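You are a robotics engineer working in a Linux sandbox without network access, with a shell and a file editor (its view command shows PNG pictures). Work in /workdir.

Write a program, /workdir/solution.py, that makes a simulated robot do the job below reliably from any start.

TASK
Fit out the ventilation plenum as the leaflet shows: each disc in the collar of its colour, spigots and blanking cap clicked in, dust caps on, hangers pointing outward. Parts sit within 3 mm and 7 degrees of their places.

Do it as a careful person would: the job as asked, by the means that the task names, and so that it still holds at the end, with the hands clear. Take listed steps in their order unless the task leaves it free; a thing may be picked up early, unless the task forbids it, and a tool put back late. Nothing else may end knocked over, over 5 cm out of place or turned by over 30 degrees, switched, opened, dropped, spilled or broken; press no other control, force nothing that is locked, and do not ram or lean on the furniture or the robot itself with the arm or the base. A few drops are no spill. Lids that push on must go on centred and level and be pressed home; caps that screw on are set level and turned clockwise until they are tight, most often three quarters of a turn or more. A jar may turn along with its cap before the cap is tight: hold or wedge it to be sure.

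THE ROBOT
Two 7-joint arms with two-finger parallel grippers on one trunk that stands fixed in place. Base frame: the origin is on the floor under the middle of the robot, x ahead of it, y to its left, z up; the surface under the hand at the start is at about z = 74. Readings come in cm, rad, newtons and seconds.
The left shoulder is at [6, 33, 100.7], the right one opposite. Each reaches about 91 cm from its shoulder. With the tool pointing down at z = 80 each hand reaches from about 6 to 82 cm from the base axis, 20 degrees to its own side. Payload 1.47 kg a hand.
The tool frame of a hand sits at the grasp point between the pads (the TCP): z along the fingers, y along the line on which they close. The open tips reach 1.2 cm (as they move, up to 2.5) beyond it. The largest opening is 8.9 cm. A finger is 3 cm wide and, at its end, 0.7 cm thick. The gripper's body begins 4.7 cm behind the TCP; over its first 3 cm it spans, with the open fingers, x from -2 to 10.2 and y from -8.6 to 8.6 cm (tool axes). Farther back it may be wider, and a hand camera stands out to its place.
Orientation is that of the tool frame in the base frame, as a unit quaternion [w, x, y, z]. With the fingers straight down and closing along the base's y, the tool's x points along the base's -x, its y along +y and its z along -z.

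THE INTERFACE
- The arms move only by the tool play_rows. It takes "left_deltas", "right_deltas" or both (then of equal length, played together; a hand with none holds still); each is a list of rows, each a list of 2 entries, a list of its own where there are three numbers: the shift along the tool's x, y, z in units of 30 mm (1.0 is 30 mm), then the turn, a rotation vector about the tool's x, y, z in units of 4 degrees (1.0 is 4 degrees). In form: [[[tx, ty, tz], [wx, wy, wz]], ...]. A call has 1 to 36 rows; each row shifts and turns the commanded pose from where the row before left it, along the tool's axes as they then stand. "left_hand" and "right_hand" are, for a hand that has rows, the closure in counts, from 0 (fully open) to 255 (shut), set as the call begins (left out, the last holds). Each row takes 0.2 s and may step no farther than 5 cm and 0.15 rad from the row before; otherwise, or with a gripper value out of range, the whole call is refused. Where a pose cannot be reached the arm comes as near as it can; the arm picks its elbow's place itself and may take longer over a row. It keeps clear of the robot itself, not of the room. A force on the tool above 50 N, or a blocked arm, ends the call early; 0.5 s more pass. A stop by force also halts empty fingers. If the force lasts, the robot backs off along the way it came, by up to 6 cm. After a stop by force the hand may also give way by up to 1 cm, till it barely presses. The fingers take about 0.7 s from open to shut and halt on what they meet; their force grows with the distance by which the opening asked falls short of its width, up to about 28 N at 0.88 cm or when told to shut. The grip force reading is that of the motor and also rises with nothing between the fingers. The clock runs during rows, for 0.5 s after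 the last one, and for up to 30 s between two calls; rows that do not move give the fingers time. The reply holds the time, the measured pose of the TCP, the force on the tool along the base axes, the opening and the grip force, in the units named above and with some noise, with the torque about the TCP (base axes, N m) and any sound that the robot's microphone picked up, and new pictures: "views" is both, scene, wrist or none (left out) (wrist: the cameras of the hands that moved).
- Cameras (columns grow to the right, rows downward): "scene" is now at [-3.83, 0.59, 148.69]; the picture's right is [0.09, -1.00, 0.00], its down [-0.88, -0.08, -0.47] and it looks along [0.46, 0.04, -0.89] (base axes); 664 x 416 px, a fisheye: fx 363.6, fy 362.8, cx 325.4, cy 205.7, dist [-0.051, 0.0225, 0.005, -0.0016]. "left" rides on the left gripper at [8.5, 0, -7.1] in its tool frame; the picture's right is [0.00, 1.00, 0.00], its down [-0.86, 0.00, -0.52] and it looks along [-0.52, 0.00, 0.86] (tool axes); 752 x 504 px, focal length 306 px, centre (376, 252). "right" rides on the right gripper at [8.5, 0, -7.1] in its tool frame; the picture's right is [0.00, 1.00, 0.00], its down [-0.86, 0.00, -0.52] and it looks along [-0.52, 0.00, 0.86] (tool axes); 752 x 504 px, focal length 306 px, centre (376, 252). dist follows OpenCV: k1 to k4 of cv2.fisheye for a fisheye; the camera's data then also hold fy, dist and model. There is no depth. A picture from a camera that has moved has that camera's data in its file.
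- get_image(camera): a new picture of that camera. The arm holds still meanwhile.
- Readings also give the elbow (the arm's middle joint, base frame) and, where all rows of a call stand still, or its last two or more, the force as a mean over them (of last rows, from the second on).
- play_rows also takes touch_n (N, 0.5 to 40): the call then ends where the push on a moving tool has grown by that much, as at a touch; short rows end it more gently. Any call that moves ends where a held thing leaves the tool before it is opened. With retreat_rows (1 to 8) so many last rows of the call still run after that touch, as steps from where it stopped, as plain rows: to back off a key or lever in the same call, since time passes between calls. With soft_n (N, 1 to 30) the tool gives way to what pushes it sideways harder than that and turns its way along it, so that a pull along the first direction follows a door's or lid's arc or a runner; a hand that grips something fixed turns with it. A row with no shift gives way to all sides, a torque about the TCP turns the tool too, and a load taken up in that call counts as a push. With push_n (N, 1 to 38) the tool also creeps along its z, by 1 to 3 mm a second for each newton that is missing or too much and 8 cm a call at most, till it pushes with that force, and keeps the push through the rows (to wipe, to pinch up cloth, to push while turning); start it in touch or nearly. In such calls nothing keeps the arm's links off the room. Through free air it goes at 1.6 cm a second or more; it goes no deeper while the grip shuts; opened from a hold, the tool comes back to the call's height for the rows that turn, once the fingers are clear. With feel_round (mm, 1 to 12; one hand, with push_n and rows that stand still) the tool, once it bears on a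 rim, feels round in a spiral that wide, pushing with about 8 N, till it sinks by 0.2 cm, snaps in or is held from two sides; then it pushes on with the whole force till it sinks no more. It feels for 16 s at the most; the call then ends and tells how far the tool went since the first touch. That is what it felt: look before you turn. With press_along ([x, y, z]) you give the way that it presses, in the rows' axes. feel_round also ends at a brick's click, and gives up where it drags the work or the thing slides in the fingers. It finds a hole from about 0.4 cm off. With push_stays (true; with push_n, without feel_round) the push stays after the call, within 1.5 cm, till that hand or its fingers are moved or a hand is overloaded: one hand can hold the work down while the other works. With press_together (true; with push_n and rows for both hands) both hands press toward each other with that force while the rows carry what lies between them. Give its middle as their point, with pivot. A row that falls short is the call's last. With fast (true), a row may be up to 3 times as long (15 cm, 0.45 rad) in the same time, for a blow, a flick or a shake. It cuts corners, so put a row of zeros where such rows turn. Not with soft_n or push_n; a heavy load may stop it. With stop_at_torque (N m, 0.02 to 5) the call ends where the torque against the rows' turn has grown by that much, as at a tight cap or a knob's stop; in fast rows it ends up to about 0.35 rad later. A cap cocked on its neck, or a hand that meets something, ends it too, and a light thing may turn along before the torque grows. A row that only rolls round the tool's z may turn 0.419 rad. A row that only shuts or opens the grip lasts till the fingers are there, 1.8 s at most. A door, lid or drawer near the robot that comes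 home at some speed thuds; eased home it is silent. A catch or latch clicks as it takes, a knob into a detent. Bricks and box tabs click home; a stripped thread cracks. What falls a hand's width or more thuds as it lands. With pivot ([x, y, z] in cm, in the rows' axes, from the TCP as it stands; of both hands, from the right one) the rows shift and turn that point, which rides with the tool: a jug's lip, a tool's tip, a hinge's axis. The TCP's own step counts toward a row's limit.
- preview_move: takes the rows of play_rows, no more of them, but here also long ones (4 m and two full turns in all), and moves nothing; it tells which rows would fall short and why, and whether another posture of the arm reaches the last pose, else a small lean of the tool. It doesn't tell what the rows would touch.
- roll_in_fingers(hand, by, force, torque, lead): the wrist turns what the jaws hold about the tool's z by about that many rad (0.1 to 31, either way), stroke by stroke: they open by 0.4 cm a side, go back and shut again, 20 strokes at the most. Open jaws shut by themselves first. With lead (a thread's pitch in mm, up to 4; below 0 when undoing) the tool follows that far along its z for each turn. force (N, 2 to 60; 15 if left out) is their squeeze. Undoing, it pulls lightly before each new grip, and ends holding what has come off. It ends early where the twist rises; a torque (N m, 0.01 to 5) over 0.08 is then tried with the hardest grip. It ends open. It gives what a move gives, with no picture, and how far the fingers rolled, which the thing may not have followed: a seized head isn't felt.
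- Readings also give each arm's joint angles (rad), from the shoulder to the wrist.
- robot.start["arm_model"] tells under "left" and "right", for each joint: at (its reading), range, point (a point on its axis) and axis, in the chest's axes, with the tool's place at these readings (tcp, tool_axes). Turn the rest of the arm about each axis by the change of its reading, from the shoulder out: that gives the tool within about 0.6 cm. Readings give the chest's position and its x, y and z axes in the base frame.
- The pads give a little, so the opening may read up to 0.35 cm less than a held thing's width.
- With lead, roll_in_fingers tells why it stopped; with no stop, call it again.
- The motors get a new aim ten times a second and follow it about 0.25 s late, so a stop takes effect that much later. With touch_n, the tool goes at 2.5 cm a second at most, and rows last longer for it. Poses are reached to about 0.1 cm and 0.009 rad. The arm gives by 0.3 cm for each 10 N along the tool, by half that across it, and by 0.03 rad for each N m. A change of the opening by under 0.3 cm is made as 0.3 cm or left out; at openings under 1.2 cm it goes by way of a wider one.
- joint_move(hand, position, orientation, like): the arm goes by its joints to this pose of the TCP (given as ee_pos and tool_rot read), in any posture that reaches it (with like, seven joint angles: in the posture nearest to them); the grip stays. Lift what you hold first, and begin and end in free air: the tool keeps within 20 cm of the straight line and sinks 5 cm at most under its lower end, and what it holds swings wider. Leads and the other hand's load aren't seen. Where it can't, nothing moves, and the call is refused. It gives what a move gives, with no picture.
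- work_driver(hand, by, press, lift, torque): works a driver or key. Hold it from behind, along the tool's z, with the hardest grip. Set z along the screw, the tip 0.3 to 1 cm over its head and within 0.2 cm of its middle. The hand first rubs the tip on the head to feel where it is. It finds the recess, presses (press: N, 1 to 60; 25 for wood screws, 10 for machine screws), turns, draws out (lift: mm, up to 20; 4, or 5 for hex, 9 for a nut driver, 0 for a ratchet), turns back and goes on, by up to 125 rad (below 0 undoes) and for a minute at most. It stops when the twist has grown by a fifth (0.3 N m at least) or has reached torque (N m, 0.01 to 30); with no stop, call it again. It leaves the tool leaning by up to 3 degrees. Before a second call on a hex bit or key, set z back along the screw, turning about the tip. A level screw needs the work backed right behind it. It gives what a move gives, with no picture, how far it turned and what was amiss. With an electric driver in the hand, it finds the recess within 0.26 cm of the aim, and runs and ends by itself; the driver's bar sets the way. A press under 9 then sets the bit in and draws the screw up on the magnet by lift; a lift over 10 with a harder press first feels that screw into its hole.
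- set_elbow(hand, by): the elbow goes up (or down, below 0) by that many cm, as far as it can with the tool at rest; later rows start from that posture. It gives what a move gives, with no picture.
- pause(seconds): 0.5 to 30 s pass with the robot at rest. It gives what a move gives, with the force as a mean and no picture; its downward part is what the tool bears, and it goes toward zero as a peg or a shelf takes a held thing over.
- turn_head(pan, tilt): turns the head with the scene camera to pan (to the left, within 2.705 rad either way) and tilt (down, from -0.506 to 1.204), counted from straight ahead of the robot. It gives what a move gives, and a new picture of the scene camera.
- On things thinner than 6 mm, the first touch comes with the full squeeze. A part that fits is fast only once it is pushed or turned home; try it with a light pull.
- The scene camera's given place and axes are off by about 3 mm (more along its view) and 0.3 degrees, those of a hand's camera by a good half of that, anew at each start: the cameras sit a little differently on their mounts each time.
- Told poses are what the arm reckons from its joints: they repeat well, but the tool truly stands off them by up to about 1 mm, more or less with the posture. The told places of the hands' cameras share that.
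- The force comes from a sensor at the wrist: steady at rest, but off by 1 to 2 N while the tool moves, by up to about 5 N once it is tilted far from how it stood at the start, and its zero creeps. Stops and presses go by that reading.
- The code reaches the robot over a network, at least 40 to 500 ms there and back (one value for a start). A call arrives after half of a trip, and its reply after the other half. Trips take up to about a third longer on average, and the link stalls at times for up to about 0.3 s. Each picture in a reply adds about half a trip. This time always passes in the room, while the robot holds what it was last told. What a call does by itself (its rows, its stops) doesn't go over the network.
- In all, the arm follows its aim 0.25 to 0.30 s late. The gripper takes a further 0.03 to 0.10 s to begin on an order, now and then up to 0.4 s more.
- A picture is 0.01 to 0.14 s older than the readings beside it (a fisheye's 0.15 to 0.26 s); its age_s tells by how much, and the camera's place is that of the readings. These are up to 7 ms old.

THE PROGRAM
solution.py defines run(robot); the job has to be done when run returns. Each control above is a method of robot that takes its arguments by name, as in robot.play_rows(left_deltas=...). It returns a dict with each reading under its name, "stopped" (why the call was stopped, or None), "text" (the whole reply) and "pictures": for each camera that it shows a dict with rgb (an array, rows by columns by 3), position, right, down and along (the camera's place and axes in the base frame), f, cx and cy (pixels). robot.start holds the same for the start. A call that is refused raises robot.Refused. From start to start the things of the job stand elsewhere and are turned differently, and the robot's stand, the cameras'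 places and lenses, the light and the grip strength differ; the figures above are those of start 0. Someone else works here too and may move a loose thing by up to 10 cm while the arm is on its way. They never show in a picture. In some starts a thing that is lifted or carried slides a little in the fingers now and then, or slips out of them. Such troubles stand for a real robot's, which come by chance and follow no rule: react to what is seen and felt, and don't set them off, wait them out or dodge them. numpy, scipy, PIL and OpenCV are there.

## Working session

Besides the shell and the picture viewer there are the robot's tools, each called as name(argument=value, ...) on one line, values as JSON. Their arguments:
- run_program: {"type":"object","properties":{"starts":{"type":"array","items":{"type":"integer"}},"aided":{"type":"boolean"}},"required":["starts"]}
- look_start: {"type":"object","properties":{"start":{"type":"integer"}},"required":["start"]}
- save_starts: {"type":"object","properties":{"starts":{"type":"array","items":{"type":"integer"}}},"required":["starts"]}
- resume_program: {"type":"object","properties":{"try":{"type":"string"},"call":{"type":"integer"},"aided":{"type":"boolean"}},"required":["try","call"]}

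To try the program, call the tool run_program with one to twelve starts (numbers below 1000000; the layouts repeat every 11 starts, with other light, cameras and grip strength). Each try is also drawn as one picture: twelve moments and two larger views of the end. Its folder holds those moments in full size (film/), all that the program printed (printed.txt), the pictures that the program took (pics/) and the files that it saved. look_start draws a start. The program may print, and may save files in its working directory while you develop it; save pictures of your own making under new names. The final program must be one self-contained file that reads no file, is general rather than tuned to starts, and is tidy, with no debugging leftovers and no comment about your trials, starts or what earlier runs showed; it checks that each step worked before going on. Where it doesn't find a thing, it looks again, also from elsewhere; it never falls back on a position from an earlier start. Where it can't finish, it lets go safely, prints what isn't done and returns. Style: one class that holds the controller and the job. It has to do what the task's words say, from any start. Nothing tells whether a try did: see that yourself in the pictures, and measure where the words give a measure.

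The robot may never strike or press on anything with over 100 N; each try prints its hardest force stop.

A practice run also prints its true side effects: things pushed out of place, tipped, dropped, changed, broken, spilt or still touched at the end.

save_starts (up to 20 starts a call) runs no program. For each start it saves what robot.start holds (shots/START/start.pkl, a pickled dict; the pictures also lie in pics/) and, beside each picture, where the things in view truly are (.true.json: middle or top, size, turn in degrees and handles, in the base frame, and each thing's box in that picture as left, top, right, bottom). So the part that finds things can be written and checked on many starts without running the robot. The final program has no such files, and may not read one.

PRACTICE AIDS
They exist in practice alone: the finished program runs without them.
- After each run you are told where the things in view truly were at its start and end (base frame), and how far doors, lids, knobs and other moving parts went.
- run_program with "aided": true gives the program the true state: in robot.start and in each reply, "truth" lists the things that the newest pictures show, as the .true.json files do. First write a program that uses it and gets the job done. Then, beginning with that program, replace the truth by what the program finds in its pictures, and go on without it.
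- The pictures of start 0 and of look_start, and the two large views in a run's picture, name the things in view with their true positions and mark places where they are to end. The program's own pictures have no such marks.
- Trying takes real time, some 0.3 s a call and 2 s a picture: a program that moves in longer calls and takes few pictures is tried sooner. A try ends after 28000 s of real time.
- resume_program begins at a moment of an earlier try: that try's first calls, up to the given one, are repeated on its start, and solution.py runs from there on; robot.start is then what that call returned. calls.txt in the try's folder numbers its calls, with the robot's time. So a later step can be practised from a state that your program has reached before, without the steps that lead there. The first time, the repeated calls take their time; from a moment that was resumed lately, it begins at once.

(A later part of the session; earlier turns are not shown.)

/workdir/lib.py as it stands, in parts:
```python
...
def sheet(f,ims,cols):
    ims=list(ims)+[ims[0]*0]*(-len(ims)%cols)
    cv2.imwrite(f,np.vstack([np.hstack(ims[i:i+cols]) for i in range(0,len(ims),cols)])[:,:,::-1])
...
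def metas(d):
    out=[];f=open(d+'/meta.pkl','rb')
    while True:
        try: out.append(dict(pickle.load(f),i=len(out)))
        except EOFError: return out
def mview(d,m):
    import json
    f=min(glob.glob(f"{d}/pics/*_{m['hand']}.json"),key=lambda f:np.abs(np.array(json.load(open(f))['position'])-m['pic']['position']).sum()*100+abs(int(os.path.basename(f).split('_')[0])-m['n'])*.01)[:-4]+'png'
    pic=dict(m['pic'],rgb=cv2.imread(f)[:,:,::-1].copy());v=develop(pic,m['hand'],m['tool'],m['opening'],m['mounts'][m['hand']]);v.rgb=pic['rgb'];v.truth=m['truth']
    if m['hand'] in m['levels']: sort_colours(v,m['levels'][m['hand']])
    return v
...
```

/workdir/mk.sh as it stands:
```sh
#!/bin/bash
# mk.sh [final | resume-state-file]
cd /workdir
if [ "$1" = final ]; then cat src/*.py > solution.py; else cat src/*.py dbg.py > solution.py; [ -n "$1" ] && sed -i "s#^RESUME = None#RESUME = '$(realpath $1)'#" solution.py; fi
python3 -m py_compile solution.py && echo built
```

```bash
cd /workdir && export OMP_NUM_THREADS=1 && cat u26.py; python3 u26.py 030_start43 55 75 hanger; python3 u26.py 030_start41 30 56 hanger; python3 u26.py 030_start38 55 76 hanger; sed -n '/^  5[6-9] /,/^  7[6] /p' runs/030_start43/log.txt | cut -c1-200 | head -50;  sed -n '/^  5[7-9] /,/^  7[6] /p' runs/030_start38/log.txt | cut -c1-250 | head -40
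```

```text
from lib import *
d=sys.argv[1]
for m in metas(d):
    if int(sys.argv[2])<=m['n']<=int(sys.argv[3]): print(m['n'],m['hand'],[(t['name'],t['centre'],t['yaw'],t['tilt']) for t in m['truth'] or [] if sys.argv[4] in t['name']])
  56  121.8    . play left=[3] > l [62.34 12.6  95.04] F[-0.1, 0.6, -0.4] w5.44 q[-2.2 -0.9  2.4  1.1 -0.1  1.6 -1.2] e[ 23.  15. 117.] 
  56  121.8   = let_go: grey hanger (62.57,12.79,76.93 y90 t0.0) cpu 0.0
  57  121.8   . get_ camera=left > l [62.34 12.6  95.04] F[-0.1, 0.6, -0.4] w5.44 
  57  121.8   sits(grey hanger (62.57,12.79,76.93 y90 t0.0), [1])
  57  121.8    fit (62.57,12.79,76.93 y90 t2.0) -> (62.44,12.81,76.92 y90 t2.0) sup 0.63
  57  121.8   = sits: True cpu 0.0
  57  121.8   TRUE err [ 0.07 -0.21 -0.02] yaw -0.0 tilt 0.0/2 col 0.73
  57  121.8  plan([1])
  57  121.8   detour(rec, [1])
  57  121.8   = detour: plan(11.4 right grey hanger (71.89,-29.63,77.46 y176 t93.2) -> (58.00,-17.44,74.23 y-90 t71.3) VIA w4.0 lean 12) cpu 0.6
  57  121.8   way_out(rec)
  57  121.8   = way_out: drag(20.3 right (71.89,-29.63,77.46 y176 t93.2) -> (73.89,-35.63,77.46 y176 t93.2)) cpu 0.9
  57  121.8  = plan: plan(11.4 right grey hanger (71.89,-29.63,77.46 y176 t93.2) -> (58.00,-17.44,74.23 y-90 t71.3) VIA w4.0 lean 12) cpu 1.4
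  57  121.8  pick(plan(11.4 right grey hanger (71.89,-29.63,77.46 y176 t93.2) -> (58.00,-17.44,74.23 y-90 t71.3) VIA w4.0 lean 12))
  57  121.8   park()
  58  126.2    . play left=[9] > l [ 31.02  37.89 111.01] F[-0.4, 0.2, -0.1] w5.44 q[-2.3  1.   2.6  2.2 -0.5  1.8  0.4] e[ -6.  51. 121.] 
  59  131.3    . join  > l [ 31.04  37.96 111.01] F[-0.2, 0.3, 0.1] w5.44 
  60  134.2   . play right=[10] right_hand=99 > r [ 78.69 -30.63  88.46] F[-0.2, 0.2, -0.5] w5.44 q[-0.1  0.9  0.3  1.1 -0.3  1.   0.3] e[ 32. -35. 115.] 
  60  134.2   locate(grey hanger (71.89,-29.63,77.46 y176 t93.2))
  61  134.2    . get_ camera=right > r [ 78.69 -30.63  88.46] F[-0.2, 0.2, -0.5] w5.44 
  61  134.2    fit (71.89,-29.63,77.46 y176 t93.2) -> (71.88,-29.69,77.55 y166 t93.3) sup 0.76
  61  134.2   TRUE err [-0.   -0.06  0.11] yaw -7.2 tilt 93.3/94
  62  135.9   . play right=[3] > r [ 79.54 -30.76  83.7 ] F[-0.4, 0.1, -0.6] w5.44 q[-0.1  1.   0.3  1.1 -0.3  0.9  0.3] e[ 33. -35. 113.] 
  63  139.1   . play right=[12] touch_n=6 > r [ 79.47 -30.72  78.59] F[-0.4, 0.1, -0.6] w5.44 
  64  140.8   . play right=[1] right_hand=254 > r [ 79.48 -30.72  78.62] F[-0.3, 0.0, -0.6] w0.0 
  65  142.2   . play right=[1] right_hand=99 > r [ 79.48 -30.72  78.63] F[-0.3, 0.0, -0.5] w5.44 
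  65  142.2  !! pick: RuntimeError('the fingers missed the part')
  65  142.2  look_around(hanger)
  66  143.8   . play right=[4] > r [ 79.45 -30.73  97.19] F[-0.3, 0.0, -0.7] w5.44 q[-0.1  0.9  0.3  0.7 -0.3  1.3  0.3] e[ 33. -34. 114.] 
  67  146.5   . play right=[7] right_hand=0 > r [ 75.69 -28.93  99.8 ] F[-0.4, 0.1, -0.4] w8.84 q[ 0.2  0.8  0.   0.9 -0.5  1.4  1.5] e[ 30. -28. 117.] 
  68  146.5   . get_ camera=right > r [ 75.69 -28.93  99.8 ] F[-0.4, 0.1, -0.4] w8.84 
  69  149.3   . play right=[7] right_hand=0 > r [ 79.63 -30.13  99.42] F[-0.4, -0.1, -0.6] w8.84 q[-0.1  0.9  0.4  0.8 -0.3  1.2  0.1] e[ 31. -34. 116.] 
  70  149.3   . get_ camera=right > r [ 79.63 -30.13  99.42] F[-0.4, -0.1, -0.6] w8.84 
  71  151.8   . play right=[6] right_hand=0 > r [ 75.58 -31.52  99.78] F[-0.4, -0.1, -0.7] w8.84 q[-0.5  0.9  0.8  0.9 -0.1  1.3 -1.2] e[ 30. -41. 116.] 
  72  151.8   . get_ camera=right > r [ 75.58 -31.52  99.78] F[-0.4, -0.1, -0.7] w8.84 
  72  151.8   take_stock([3], arr(600, 370), arr(600, 370), hanger)
  72  151.8   = take_stock: None cpu 12.0
  72  151.8   parts 17 red dust cap (58.24,-48.56,73.98 y154 t0.0); red dust cap (67.43,-45.08,73.98 y104 t0.0); red dust cap (60.93,-31.80,73.97 y60 t0.0); grey spigot (80.67,-44.47,73.98 y-0 t0.0); 
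  72  151.8  = look_around: None cpu 12.3
  72  151.8  plan([1])
  72  151.8   detour(rec, [1])
  72  151.8   = detour: plan(7.8 right grey hanger (77.08,-32.11,74.42 y-9 t71.0) -> (58.00,-17.44,74.23 y-90 t71.3) VIA w4.0 lean 19) cpu 0.5
  72  151.8  = plan: plan(7.8 right grey hanger (77.08,-32.11,74.42 y-9 t71.0) -> (58.00,-17.44,74.23 y-90 t71.3) VIA w4.0 lean 19) cpu 0.6
  72  151.8  pick(plan(7.8 right grey hanger (77.08,-32.11,74.42 y-9 t71.0) -> (58.00,-17.44,74.23 y-90 t71.3) VIA w4.0 lean 19))
  72  151.8   park()
  73  167.5    . play right=[9] > r [ 31.   -37.96 110.93] F[-0.2, 0.0, -0.7] w8.84 q[-1.1 -0.9  0.5  2.2  0.4  1.7 -0.7] e[ -2. -15. 123.] 
  74  169.6    . join  > r [ 31.03 -37.99 110.96] F[-0.4, 0.0, -0.6] w8.84 
  75  172.8   . play right=[12] right_hand=99 > r [ 80.89 -32.31  87.3 ] F[-0.3, 0.1, -0.3] w5.44 q[-0.   0.9  0.1  1.2 -0.2  0.8  0.2] e[ 32. -33. 116.] 
  75  172.8   locate(grey hanger (77.08,-32.11,74.42 y-9 t71.0))
  76  172.8    . get_ camera=right > r [ 80.89 -32.31  87.3 ] F[-0.3, 0.1, -0.3] w5.44 
  57  123.1    . play left=[10] > l [ 30.98  37.97 111.07] F[0.0, -0.4, 0.0] w5.45 q[-2.   1.1  2.6  2.2 -0.6  1.9  0.6] e[ -2.  56. 118.] 
  58  127.4    . join  > l [ 30.97  38.01 111.05] F[-0.1, 0.5, 0.1] w5.45 
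  59  130.6   . play right=[12] right_hand=99 > r [ 68.36 -30.23  87.73] F[-0.4, 0.4, 0.0] w5.45 q[ 0.1  0.6 -0.1  1.5  0.   1.1 -2.4] e[ 27. -31. 122.] 
  59  130.6   locate(grey hanger (62.82,-25.42,74.95 y-40 t75.4))
  60  130.6    . get_ camera=right > r [ 68.36 -30.23  87.73] F[-0.4, 0.4, 0.0] w5.45 
  60  130.6    fit (62.82,-25.32,74.95 y-40 t75.4) -> (62.76,-25.31,75.21 y-40 t76.0) sup 0.84
  60  130.6    fit (62.95,-25.50,74.25 y-41 t71.3) -> (62.98,-25.59,74.27 y-40 t71.3) sup 0.69
  60  130.6   TRUE err [-0.14  0.16  0.28] yaw 0.5 tilt 76.0/75
  61  132.7   . play right=[3] > r [ 68.32 -30.03  82.96] F[-0.1, 0.1, 0.2] w5.45 q[ 0.1  0.7 -0.1  1.5  0.1  1.  -2.4] e[ 28. -31. 120.] 
  62  135.9   . play right=[12] touch_n=6 > r [ 68.24 -30.11  77.89] F[0.0, 0.1, -0.2] w5.45 
  63  137.9   . play right=[1] right_hand=254 > r [ 68.24 -30.16  77.94] F[-0.5, -0.3, -0.1] w4.0 
  63  137.9  = pick: (46.95,-4.72,74.25 y-150 t71.3) cpu 0.2
  63  137.9  set_down((46.95,-4.72,74.25 y-150 t71.3))
  64  139.3   . play right=[22] > r [ 68.23 -30.16  86.42] F[0.3, -0.5, 0.3] w0.32 q[ 0.1  0.6 -0.   1.5  0.   1.1 -2.4] e[ 27. -32. 122.] stopped in row 4 (right hand): the held thing left the tool; the commanded pose is now the measured one
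  64  139.3  !! set_down: RuntimeError('the part left the fingers')
  64  139.3  look_around(hanger)
  65  140.8   . play right=[3] > r [ 68.17 -30.15  98.58] F[-0.1, 0.1, -0.2] w0.0 q[ 0.1  0.5 -0.   1.2  0.   1.4 -2.4] e[ 26. -32. 123.] 
  66  145.7   . play right=[17] right_hand=0 > r [ 67.68 -31.63  99.54] F[-0.2, 0.2, -0.3] w8.87 q[ 0.6  0.5 -0.7  1.4  0.1  1.2  1.1] e[ 22. -25. 124.] 
  67  145.7   . get_ camera=right > r [ 67.68 -31.63  99.54] F[-0.2, 0.2, -0.3] w8.87 
  68  148.3   . play right=[6] right_hand=0 > r [ 69.65 -28.05  99.53] F[-1.0, -0.8, -0.9] w8.87 q[ 0.4  0.4 -0.4  1.6  0.2  1.  -0.1] e[ 21. -29. 126.] 
  69  148.3   . get_ camera=right > r [ 69.65 -28.05  99.53] F[-1.0, -0.8, -0.9] w8.87 
  70  150.9   . play right=[6] right_hand=0 > r [ 67.17 -24.91  99.59] F[-0.1, -0.9, -0.5] w8.87 q[ 0.1  0.4 -0.1  1.4  0.3  1.2 -1.4] e[ 23. -31. 125.] 
  71  150.9   . get_ camera=right > r [ 67.17 -24.91  99.59] F[-0.1, -0.9, -0.5] w8.87 
  71  150.9   take_stock([3], arr(600, 370), arr(600, 370), hanger)
  71  150.9   = take_stock: None cpu 10.8
  71  150.9   parts 17 orange disc (77.13,-13.47,74.00 y5 t0.0); red dust cap (56.01,-12.50,74.04 y152 t0.0); red dust cap (47.15,-43.75,74.06 y2 t0.0); grey spigot (44.72,-19.34,74.08 y-1 t0.0); green disc (57.13,-27.46,74.00 y39 t0.0); grey spigot 
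  71  150.9  = look_around: None cpu 11.0
  71  150.9  plan([1])
  71  150.9   detour(rec, [1])
  71  150.9   = detour: plan(5.4 right grey hanger (63.19,-25.40,75.01 y-35 t76.1) -> (46.95,-4.72,74.25 y-150 t71.3) VIA w4.0 lean 1) cpu 0.7
  71  150.9  = plan: plan(5.4 right grey hanger (63.19,-25.40,75.01 y-35 t76.1) -> (46.95,-4.72,74.25 y-150 t71.3) VIA w4.0 lean 1) cpu 0.8
  71  150.9  pick(plan(5.4 right grey hanger (63.19,-25.40,75.01 y-35 t76.1) -> (46.95,-4.72,74.25 y-150 t71.3) VIA w4.0 lean 1))
  72  166.0   . play right=[10] right_hand=99 > r [ 69.99 -29.55  88.04] F[0.0, -0.3, 0.2] w5.48 q[ 0.1  0.7 -0.   1.3  0.   1.2 -2.5] e[ 29. -32. 120.] 
  72  166.0   locate(grey hanger (63.19,-25.40,75.01 y-35 t76.1))
  73  166.0    . get_ camera=right > r [ 69.99 -29.55  88.04] F[0.0, -0.3, 0.2] w5.48 
  73  166.0    fit (63.09,-25.30,75.01 y-35 t76.1) -> (63.10,-25.33,75.33 y-35 t77.5) sup 0.83
  73  166.0    fit (63.37,-25.52,74.25 y-32 t71.3) -> (63.34,-25.59,74.27 y-31 t71.3) sup 0.71
  73  166.0   TRUE err [-0.1   0.11  0.29] yaw -3.1 tilt 77.5/75
  74  168.2   . play right=[3] > r [ 69.93 -29.56  83.38] F[-0.7, -0.3, 0.1] w5.48 q[ 0.1  0.8 -0.   1.3  0.   1.1 -2.5] e[ 30. -32. 118.] 
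  75  171.5   . play right=[12] touch_n=6 > r [ 70.02 -29.53  78.32] F[-0.2, 0.2, 0.4] w5.48 Traceback (most recent call last):
  File "/workdir/u26.py", line 3, in <module>
    for m in metas(d):
             ~~~~~^^^
  File "/workdir/lib.py", line 29, in metas
    out=[];f=open(d+'/meta.pkl','rb')
             ~~~~^^^^^^^^^^^^^^^^^^^^
FileNotFoundError: [Errno 2] No such file or directory: '030_start43/meta.pkl'
Traceback (most recent call last):
  File "/workdir/u26.py", line 3, in <module>
    for m in metas(d):
             ~~~~~^^^
  File "/workdir/lib.py", line 29, in metas
    out=[];f=open(d+'/meta.pkl','rb')
             ~~~~^^^^^^^^^^^^^^^^^^^^
FileNotFoundError: [Errno 2] No such file or directory: '030_start41/meta.pkl'
Traceback (most recent call last):
  File "/workdir/u26.py", line 3, in <module>
    for m in metas(d):
             ~~~~~^^^
  File "/workdir/lib.py", line 29, in metas
    out=[];f=open(d+'/meta.pkl','rb')
             ~~~~^^^^^^^^^^^^^^^^^^^^
FileNotFoundError: [Errno 2] No such file or directory: '030_start38/meta.pkl'
```

```bash
cd /workdir && export OMP_NUM_THREADS=1 && python3 u26.py runs/030_start43 55 78 hanger; python3 u26.py runs/030_start41 30 62 hanger; python3 u26.py runs/030_start38 55 76 hanger;python3 u26.py runs/030_start42 44 58 hanger;python3 u26.py runs/030_start22 44 70 hanger; cat > u45.py <<'E'
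from lib import *
ims=[]
for d,n in (('runs/030_start43',61),('runs/030_start41',34),('runs/030_start38',60),('runs/030_start42',46),('runs/030_start22',49)):
    m=[m for m in metas(d) if m['n']==n][0];v=mview(d,m);im=cv2.resize(v.rgb[100:,130:630],None,fx=1.25,fy=1.25,interpolation=cv2.INTER_CUBIC);cv2.putText(im,d[-7:],(3,14),0,.5,(255,255,0),1);ims.append(im)
sheet('v/a.png',ims,3)
E
python3 u45.py
```

```text
57 left [('hanger bracket', [62.5, 14.5, 81.2], 90.0, 2), ('hanger bracket', [76.0, -30.2, 75.7], 173.0, 94)]
61 right [('hanger bracket', [62.5, 14.5, 81.2], 90.0, 2), ('hanger bracket', [76.0, -30.2, 75.7], 173.0, 94)]
68 right [('hanger bracket', [62.5, 14.5, 81.2], 90.0, 2), ('hanger bracket', [81.6, -32.5, 74.2], -6.0, 71)]
70 right [('hanger bracket', [62.5, 14.5, 81.2], 90.0, 2), ('hanger bracket', [81.6, -32.5, 74.2], -6.0, 71)]
72 right [('hanger bracket', [62.5, 14.5, 81.2], 90.0, 2), ('hanger bracket', [81.6, -32.5, 74.2], -6.0, 71)]
76 right [('hanger bracket', [62.5, 14.5, 81.2], 90.0, 2), ('hanger bracket', [81.6, -32.5, 74.2], -6.0, 71)]
31 left [('hanger bracket', [73.4, 1.5, 74.2], -138.0, 71), ('hanger bracket', [48.8, -27.6, 74.2], 59.0, 71)]
34 right [('hanger bracket', [73.4, 1.5, 74.2], -138.0, 71), ('hanger bracket', [48.8, -27.6, 74.2], 59.0, 71)]
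41 right [('hanger bracket', [73.3, -5.7, 74.2], -140.0, 71), ('hanger bracket', [48.8, -27.6, 74.2], 59.0, 71)]
43 right [('hanger bracket', [73.3, -5.7, 74.2], -140.0, 71), ('hanger bracket', [48.8, -27.6, 74.2], 59.0, 71)]
46 right [('hanger bracket', [73.3, -5.7, 74.2], -140.0, 71), ('hanger bracket', [48.8, -27.6, 74.2], 59.0, 71)]
48 right [('hanger bracket', [73.3, -5.7, 74.2], -140.0, 71), ('hanger bracket', [48.8, -27.6, 74.2], 59.0, 71)]
50 right [('hanger bracket', [73.3, -5.7, 74.2], -140.0, 71), ('hanger bracket', [48.8, -27.6, 74.2], 59.0, 71)]
59 right [('hanger bracket', [73.3, -5.7, 74.2], -140.0, 71), ('hanger bracket', [52.0, 26.0, 74.2], -90.0, 71)]
56 left [('hanger bracket', [66.3, -28.4, 74.5], -41.0, 75), ('hanger bracket', [57.6, -6.4, 81.2], -90.0, 1)]
60 right [('hanger bracket', [66.3, -28.4, 74.5], -41.0, 75), ('hanger bracket', [57.6, -6.4, 81.2], -90.0, 1)]
67 right [('hanger bracket', [67.0, -27.8, 74.5], -32.0, 75), ('hanger bracket', [57.6, -6.4, 81.2], -90.0, 1)]
69 right [('hanger bracket', [67.0, -27.8, 74.5], -32.0, 75), ('hanger bracket', [57.6, -6.4, 81.2], -90.0, 1)]
71 right [('hanger bracket', [67.0, -27.8, 74.5], -32.0, 75), ('hanger bracket', [57.6, -6.4, 81.2], -90.0, 1)]
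73 right [('hanger bracket', [67.0, -27.8, 74.5], -32.0, 75), ('hanger bracket', [57.6, -6.4, 81.2], -90.0, 1)]
46 right [('hanger bracket', [42.4, -12.9, 74.2], 55.0, 71), ('hanger bracket', [75.2, 6.0, 74.2], 119.0, 71)]
51 right [('hanger bracket', [42.3, -15.9, 74.2], 54.0, 71), ('hanger bracket', [75.2, 6.0, 74.2], 119.0, 71)]
53 right [('hanger bracket', [42.3, -15.9, 74.2], 54.0, 71), ('hanger bracket', [75.2, 6.0, 74.2], 119.0, 71)]
55 right [('hanger bracket', [42.3, -15.9, 74.2], 54.0, 71), ('hanger bracket', [75.2, 6.0, 74.2], 119.0, 71)]
45 right [('hanger bracket', [42.6, -1.5, 81.2], -90.0, 1), ('hanger bracket', [58.6, 4.4, 74.2], 86.0, 71)]
49 left [('hanger bracket', [42.6, -1.5, 81.2], -90.0, 1), ('hanger bracket', [58.6, 4.4, 74.2], 86.0, 71)]
54 left [('hanger bracket', [42.6, -1.5, 81.2], -90.0, 1), ('hanger bracket', [58.6, 4.4, 74.2], 86.0, 71)]
56 left [('hanger bracket', [42.6, -1.5, 81.2], -90.0, 1), ('hanger bracket', [58.6, 4.4, 74.2], 86.0, 71)]
58 left [('hanger bracket', [42.6, -1.5, 81.2], -90.0, 1), ('hanger bracket', [58.6, 4.4, 74.2], 86.0, 71)]
60 left [('hanger bracket', [42.6, -1.5, 81.2], -90.0, 1), ('hanger bracket', [58.6, 4.4, 74.2], 86.0, 71)]
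69 left [('hanger bracket', [42.6, -1.5, 81.2], -90.0, 1), ('hanger bracket', [36.2, 36.9, 74.2], 90.0, 71)]
```

View /workdir/v/a.png

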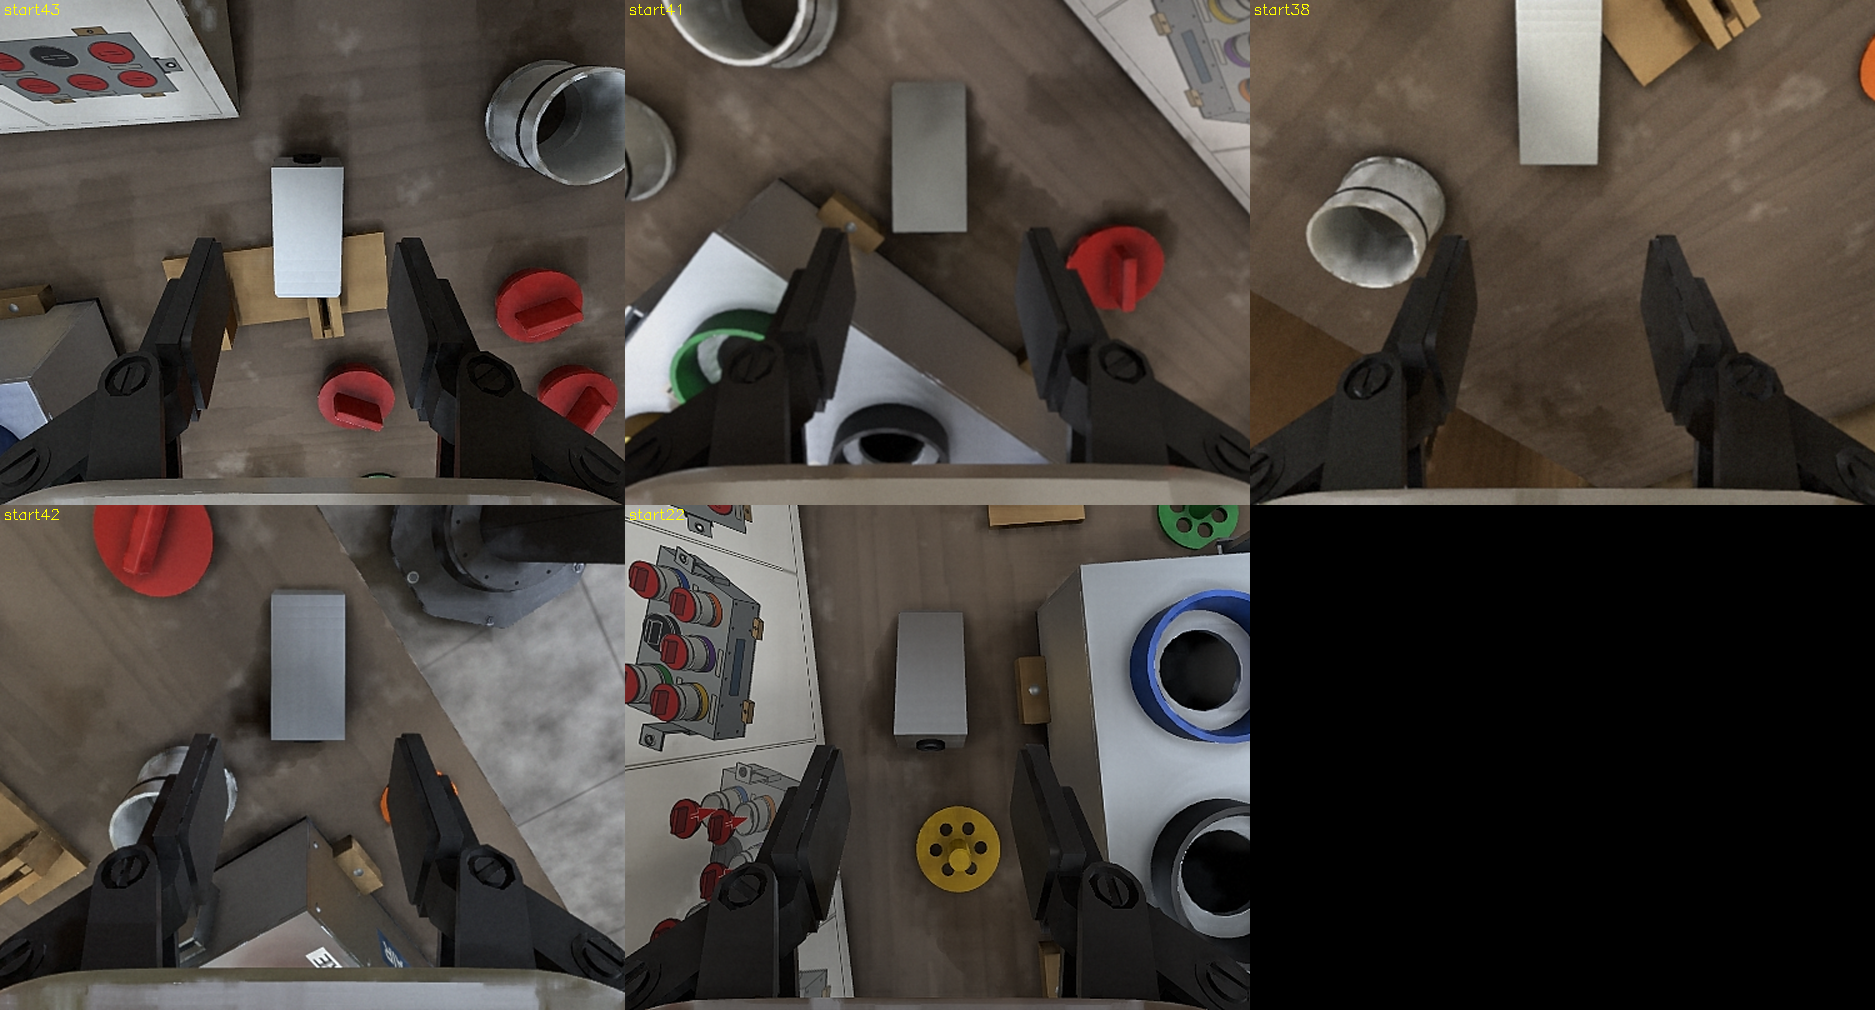

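```bash
cd /workdir && rm -rf src_v9 && cp -r src src_v9 && ./mk.sh final && grep -c "development only" solution.py; md5sum solution.py
```

```text
built
0
0af0b43451d9472d124f4128ae05429b  solution.py
```

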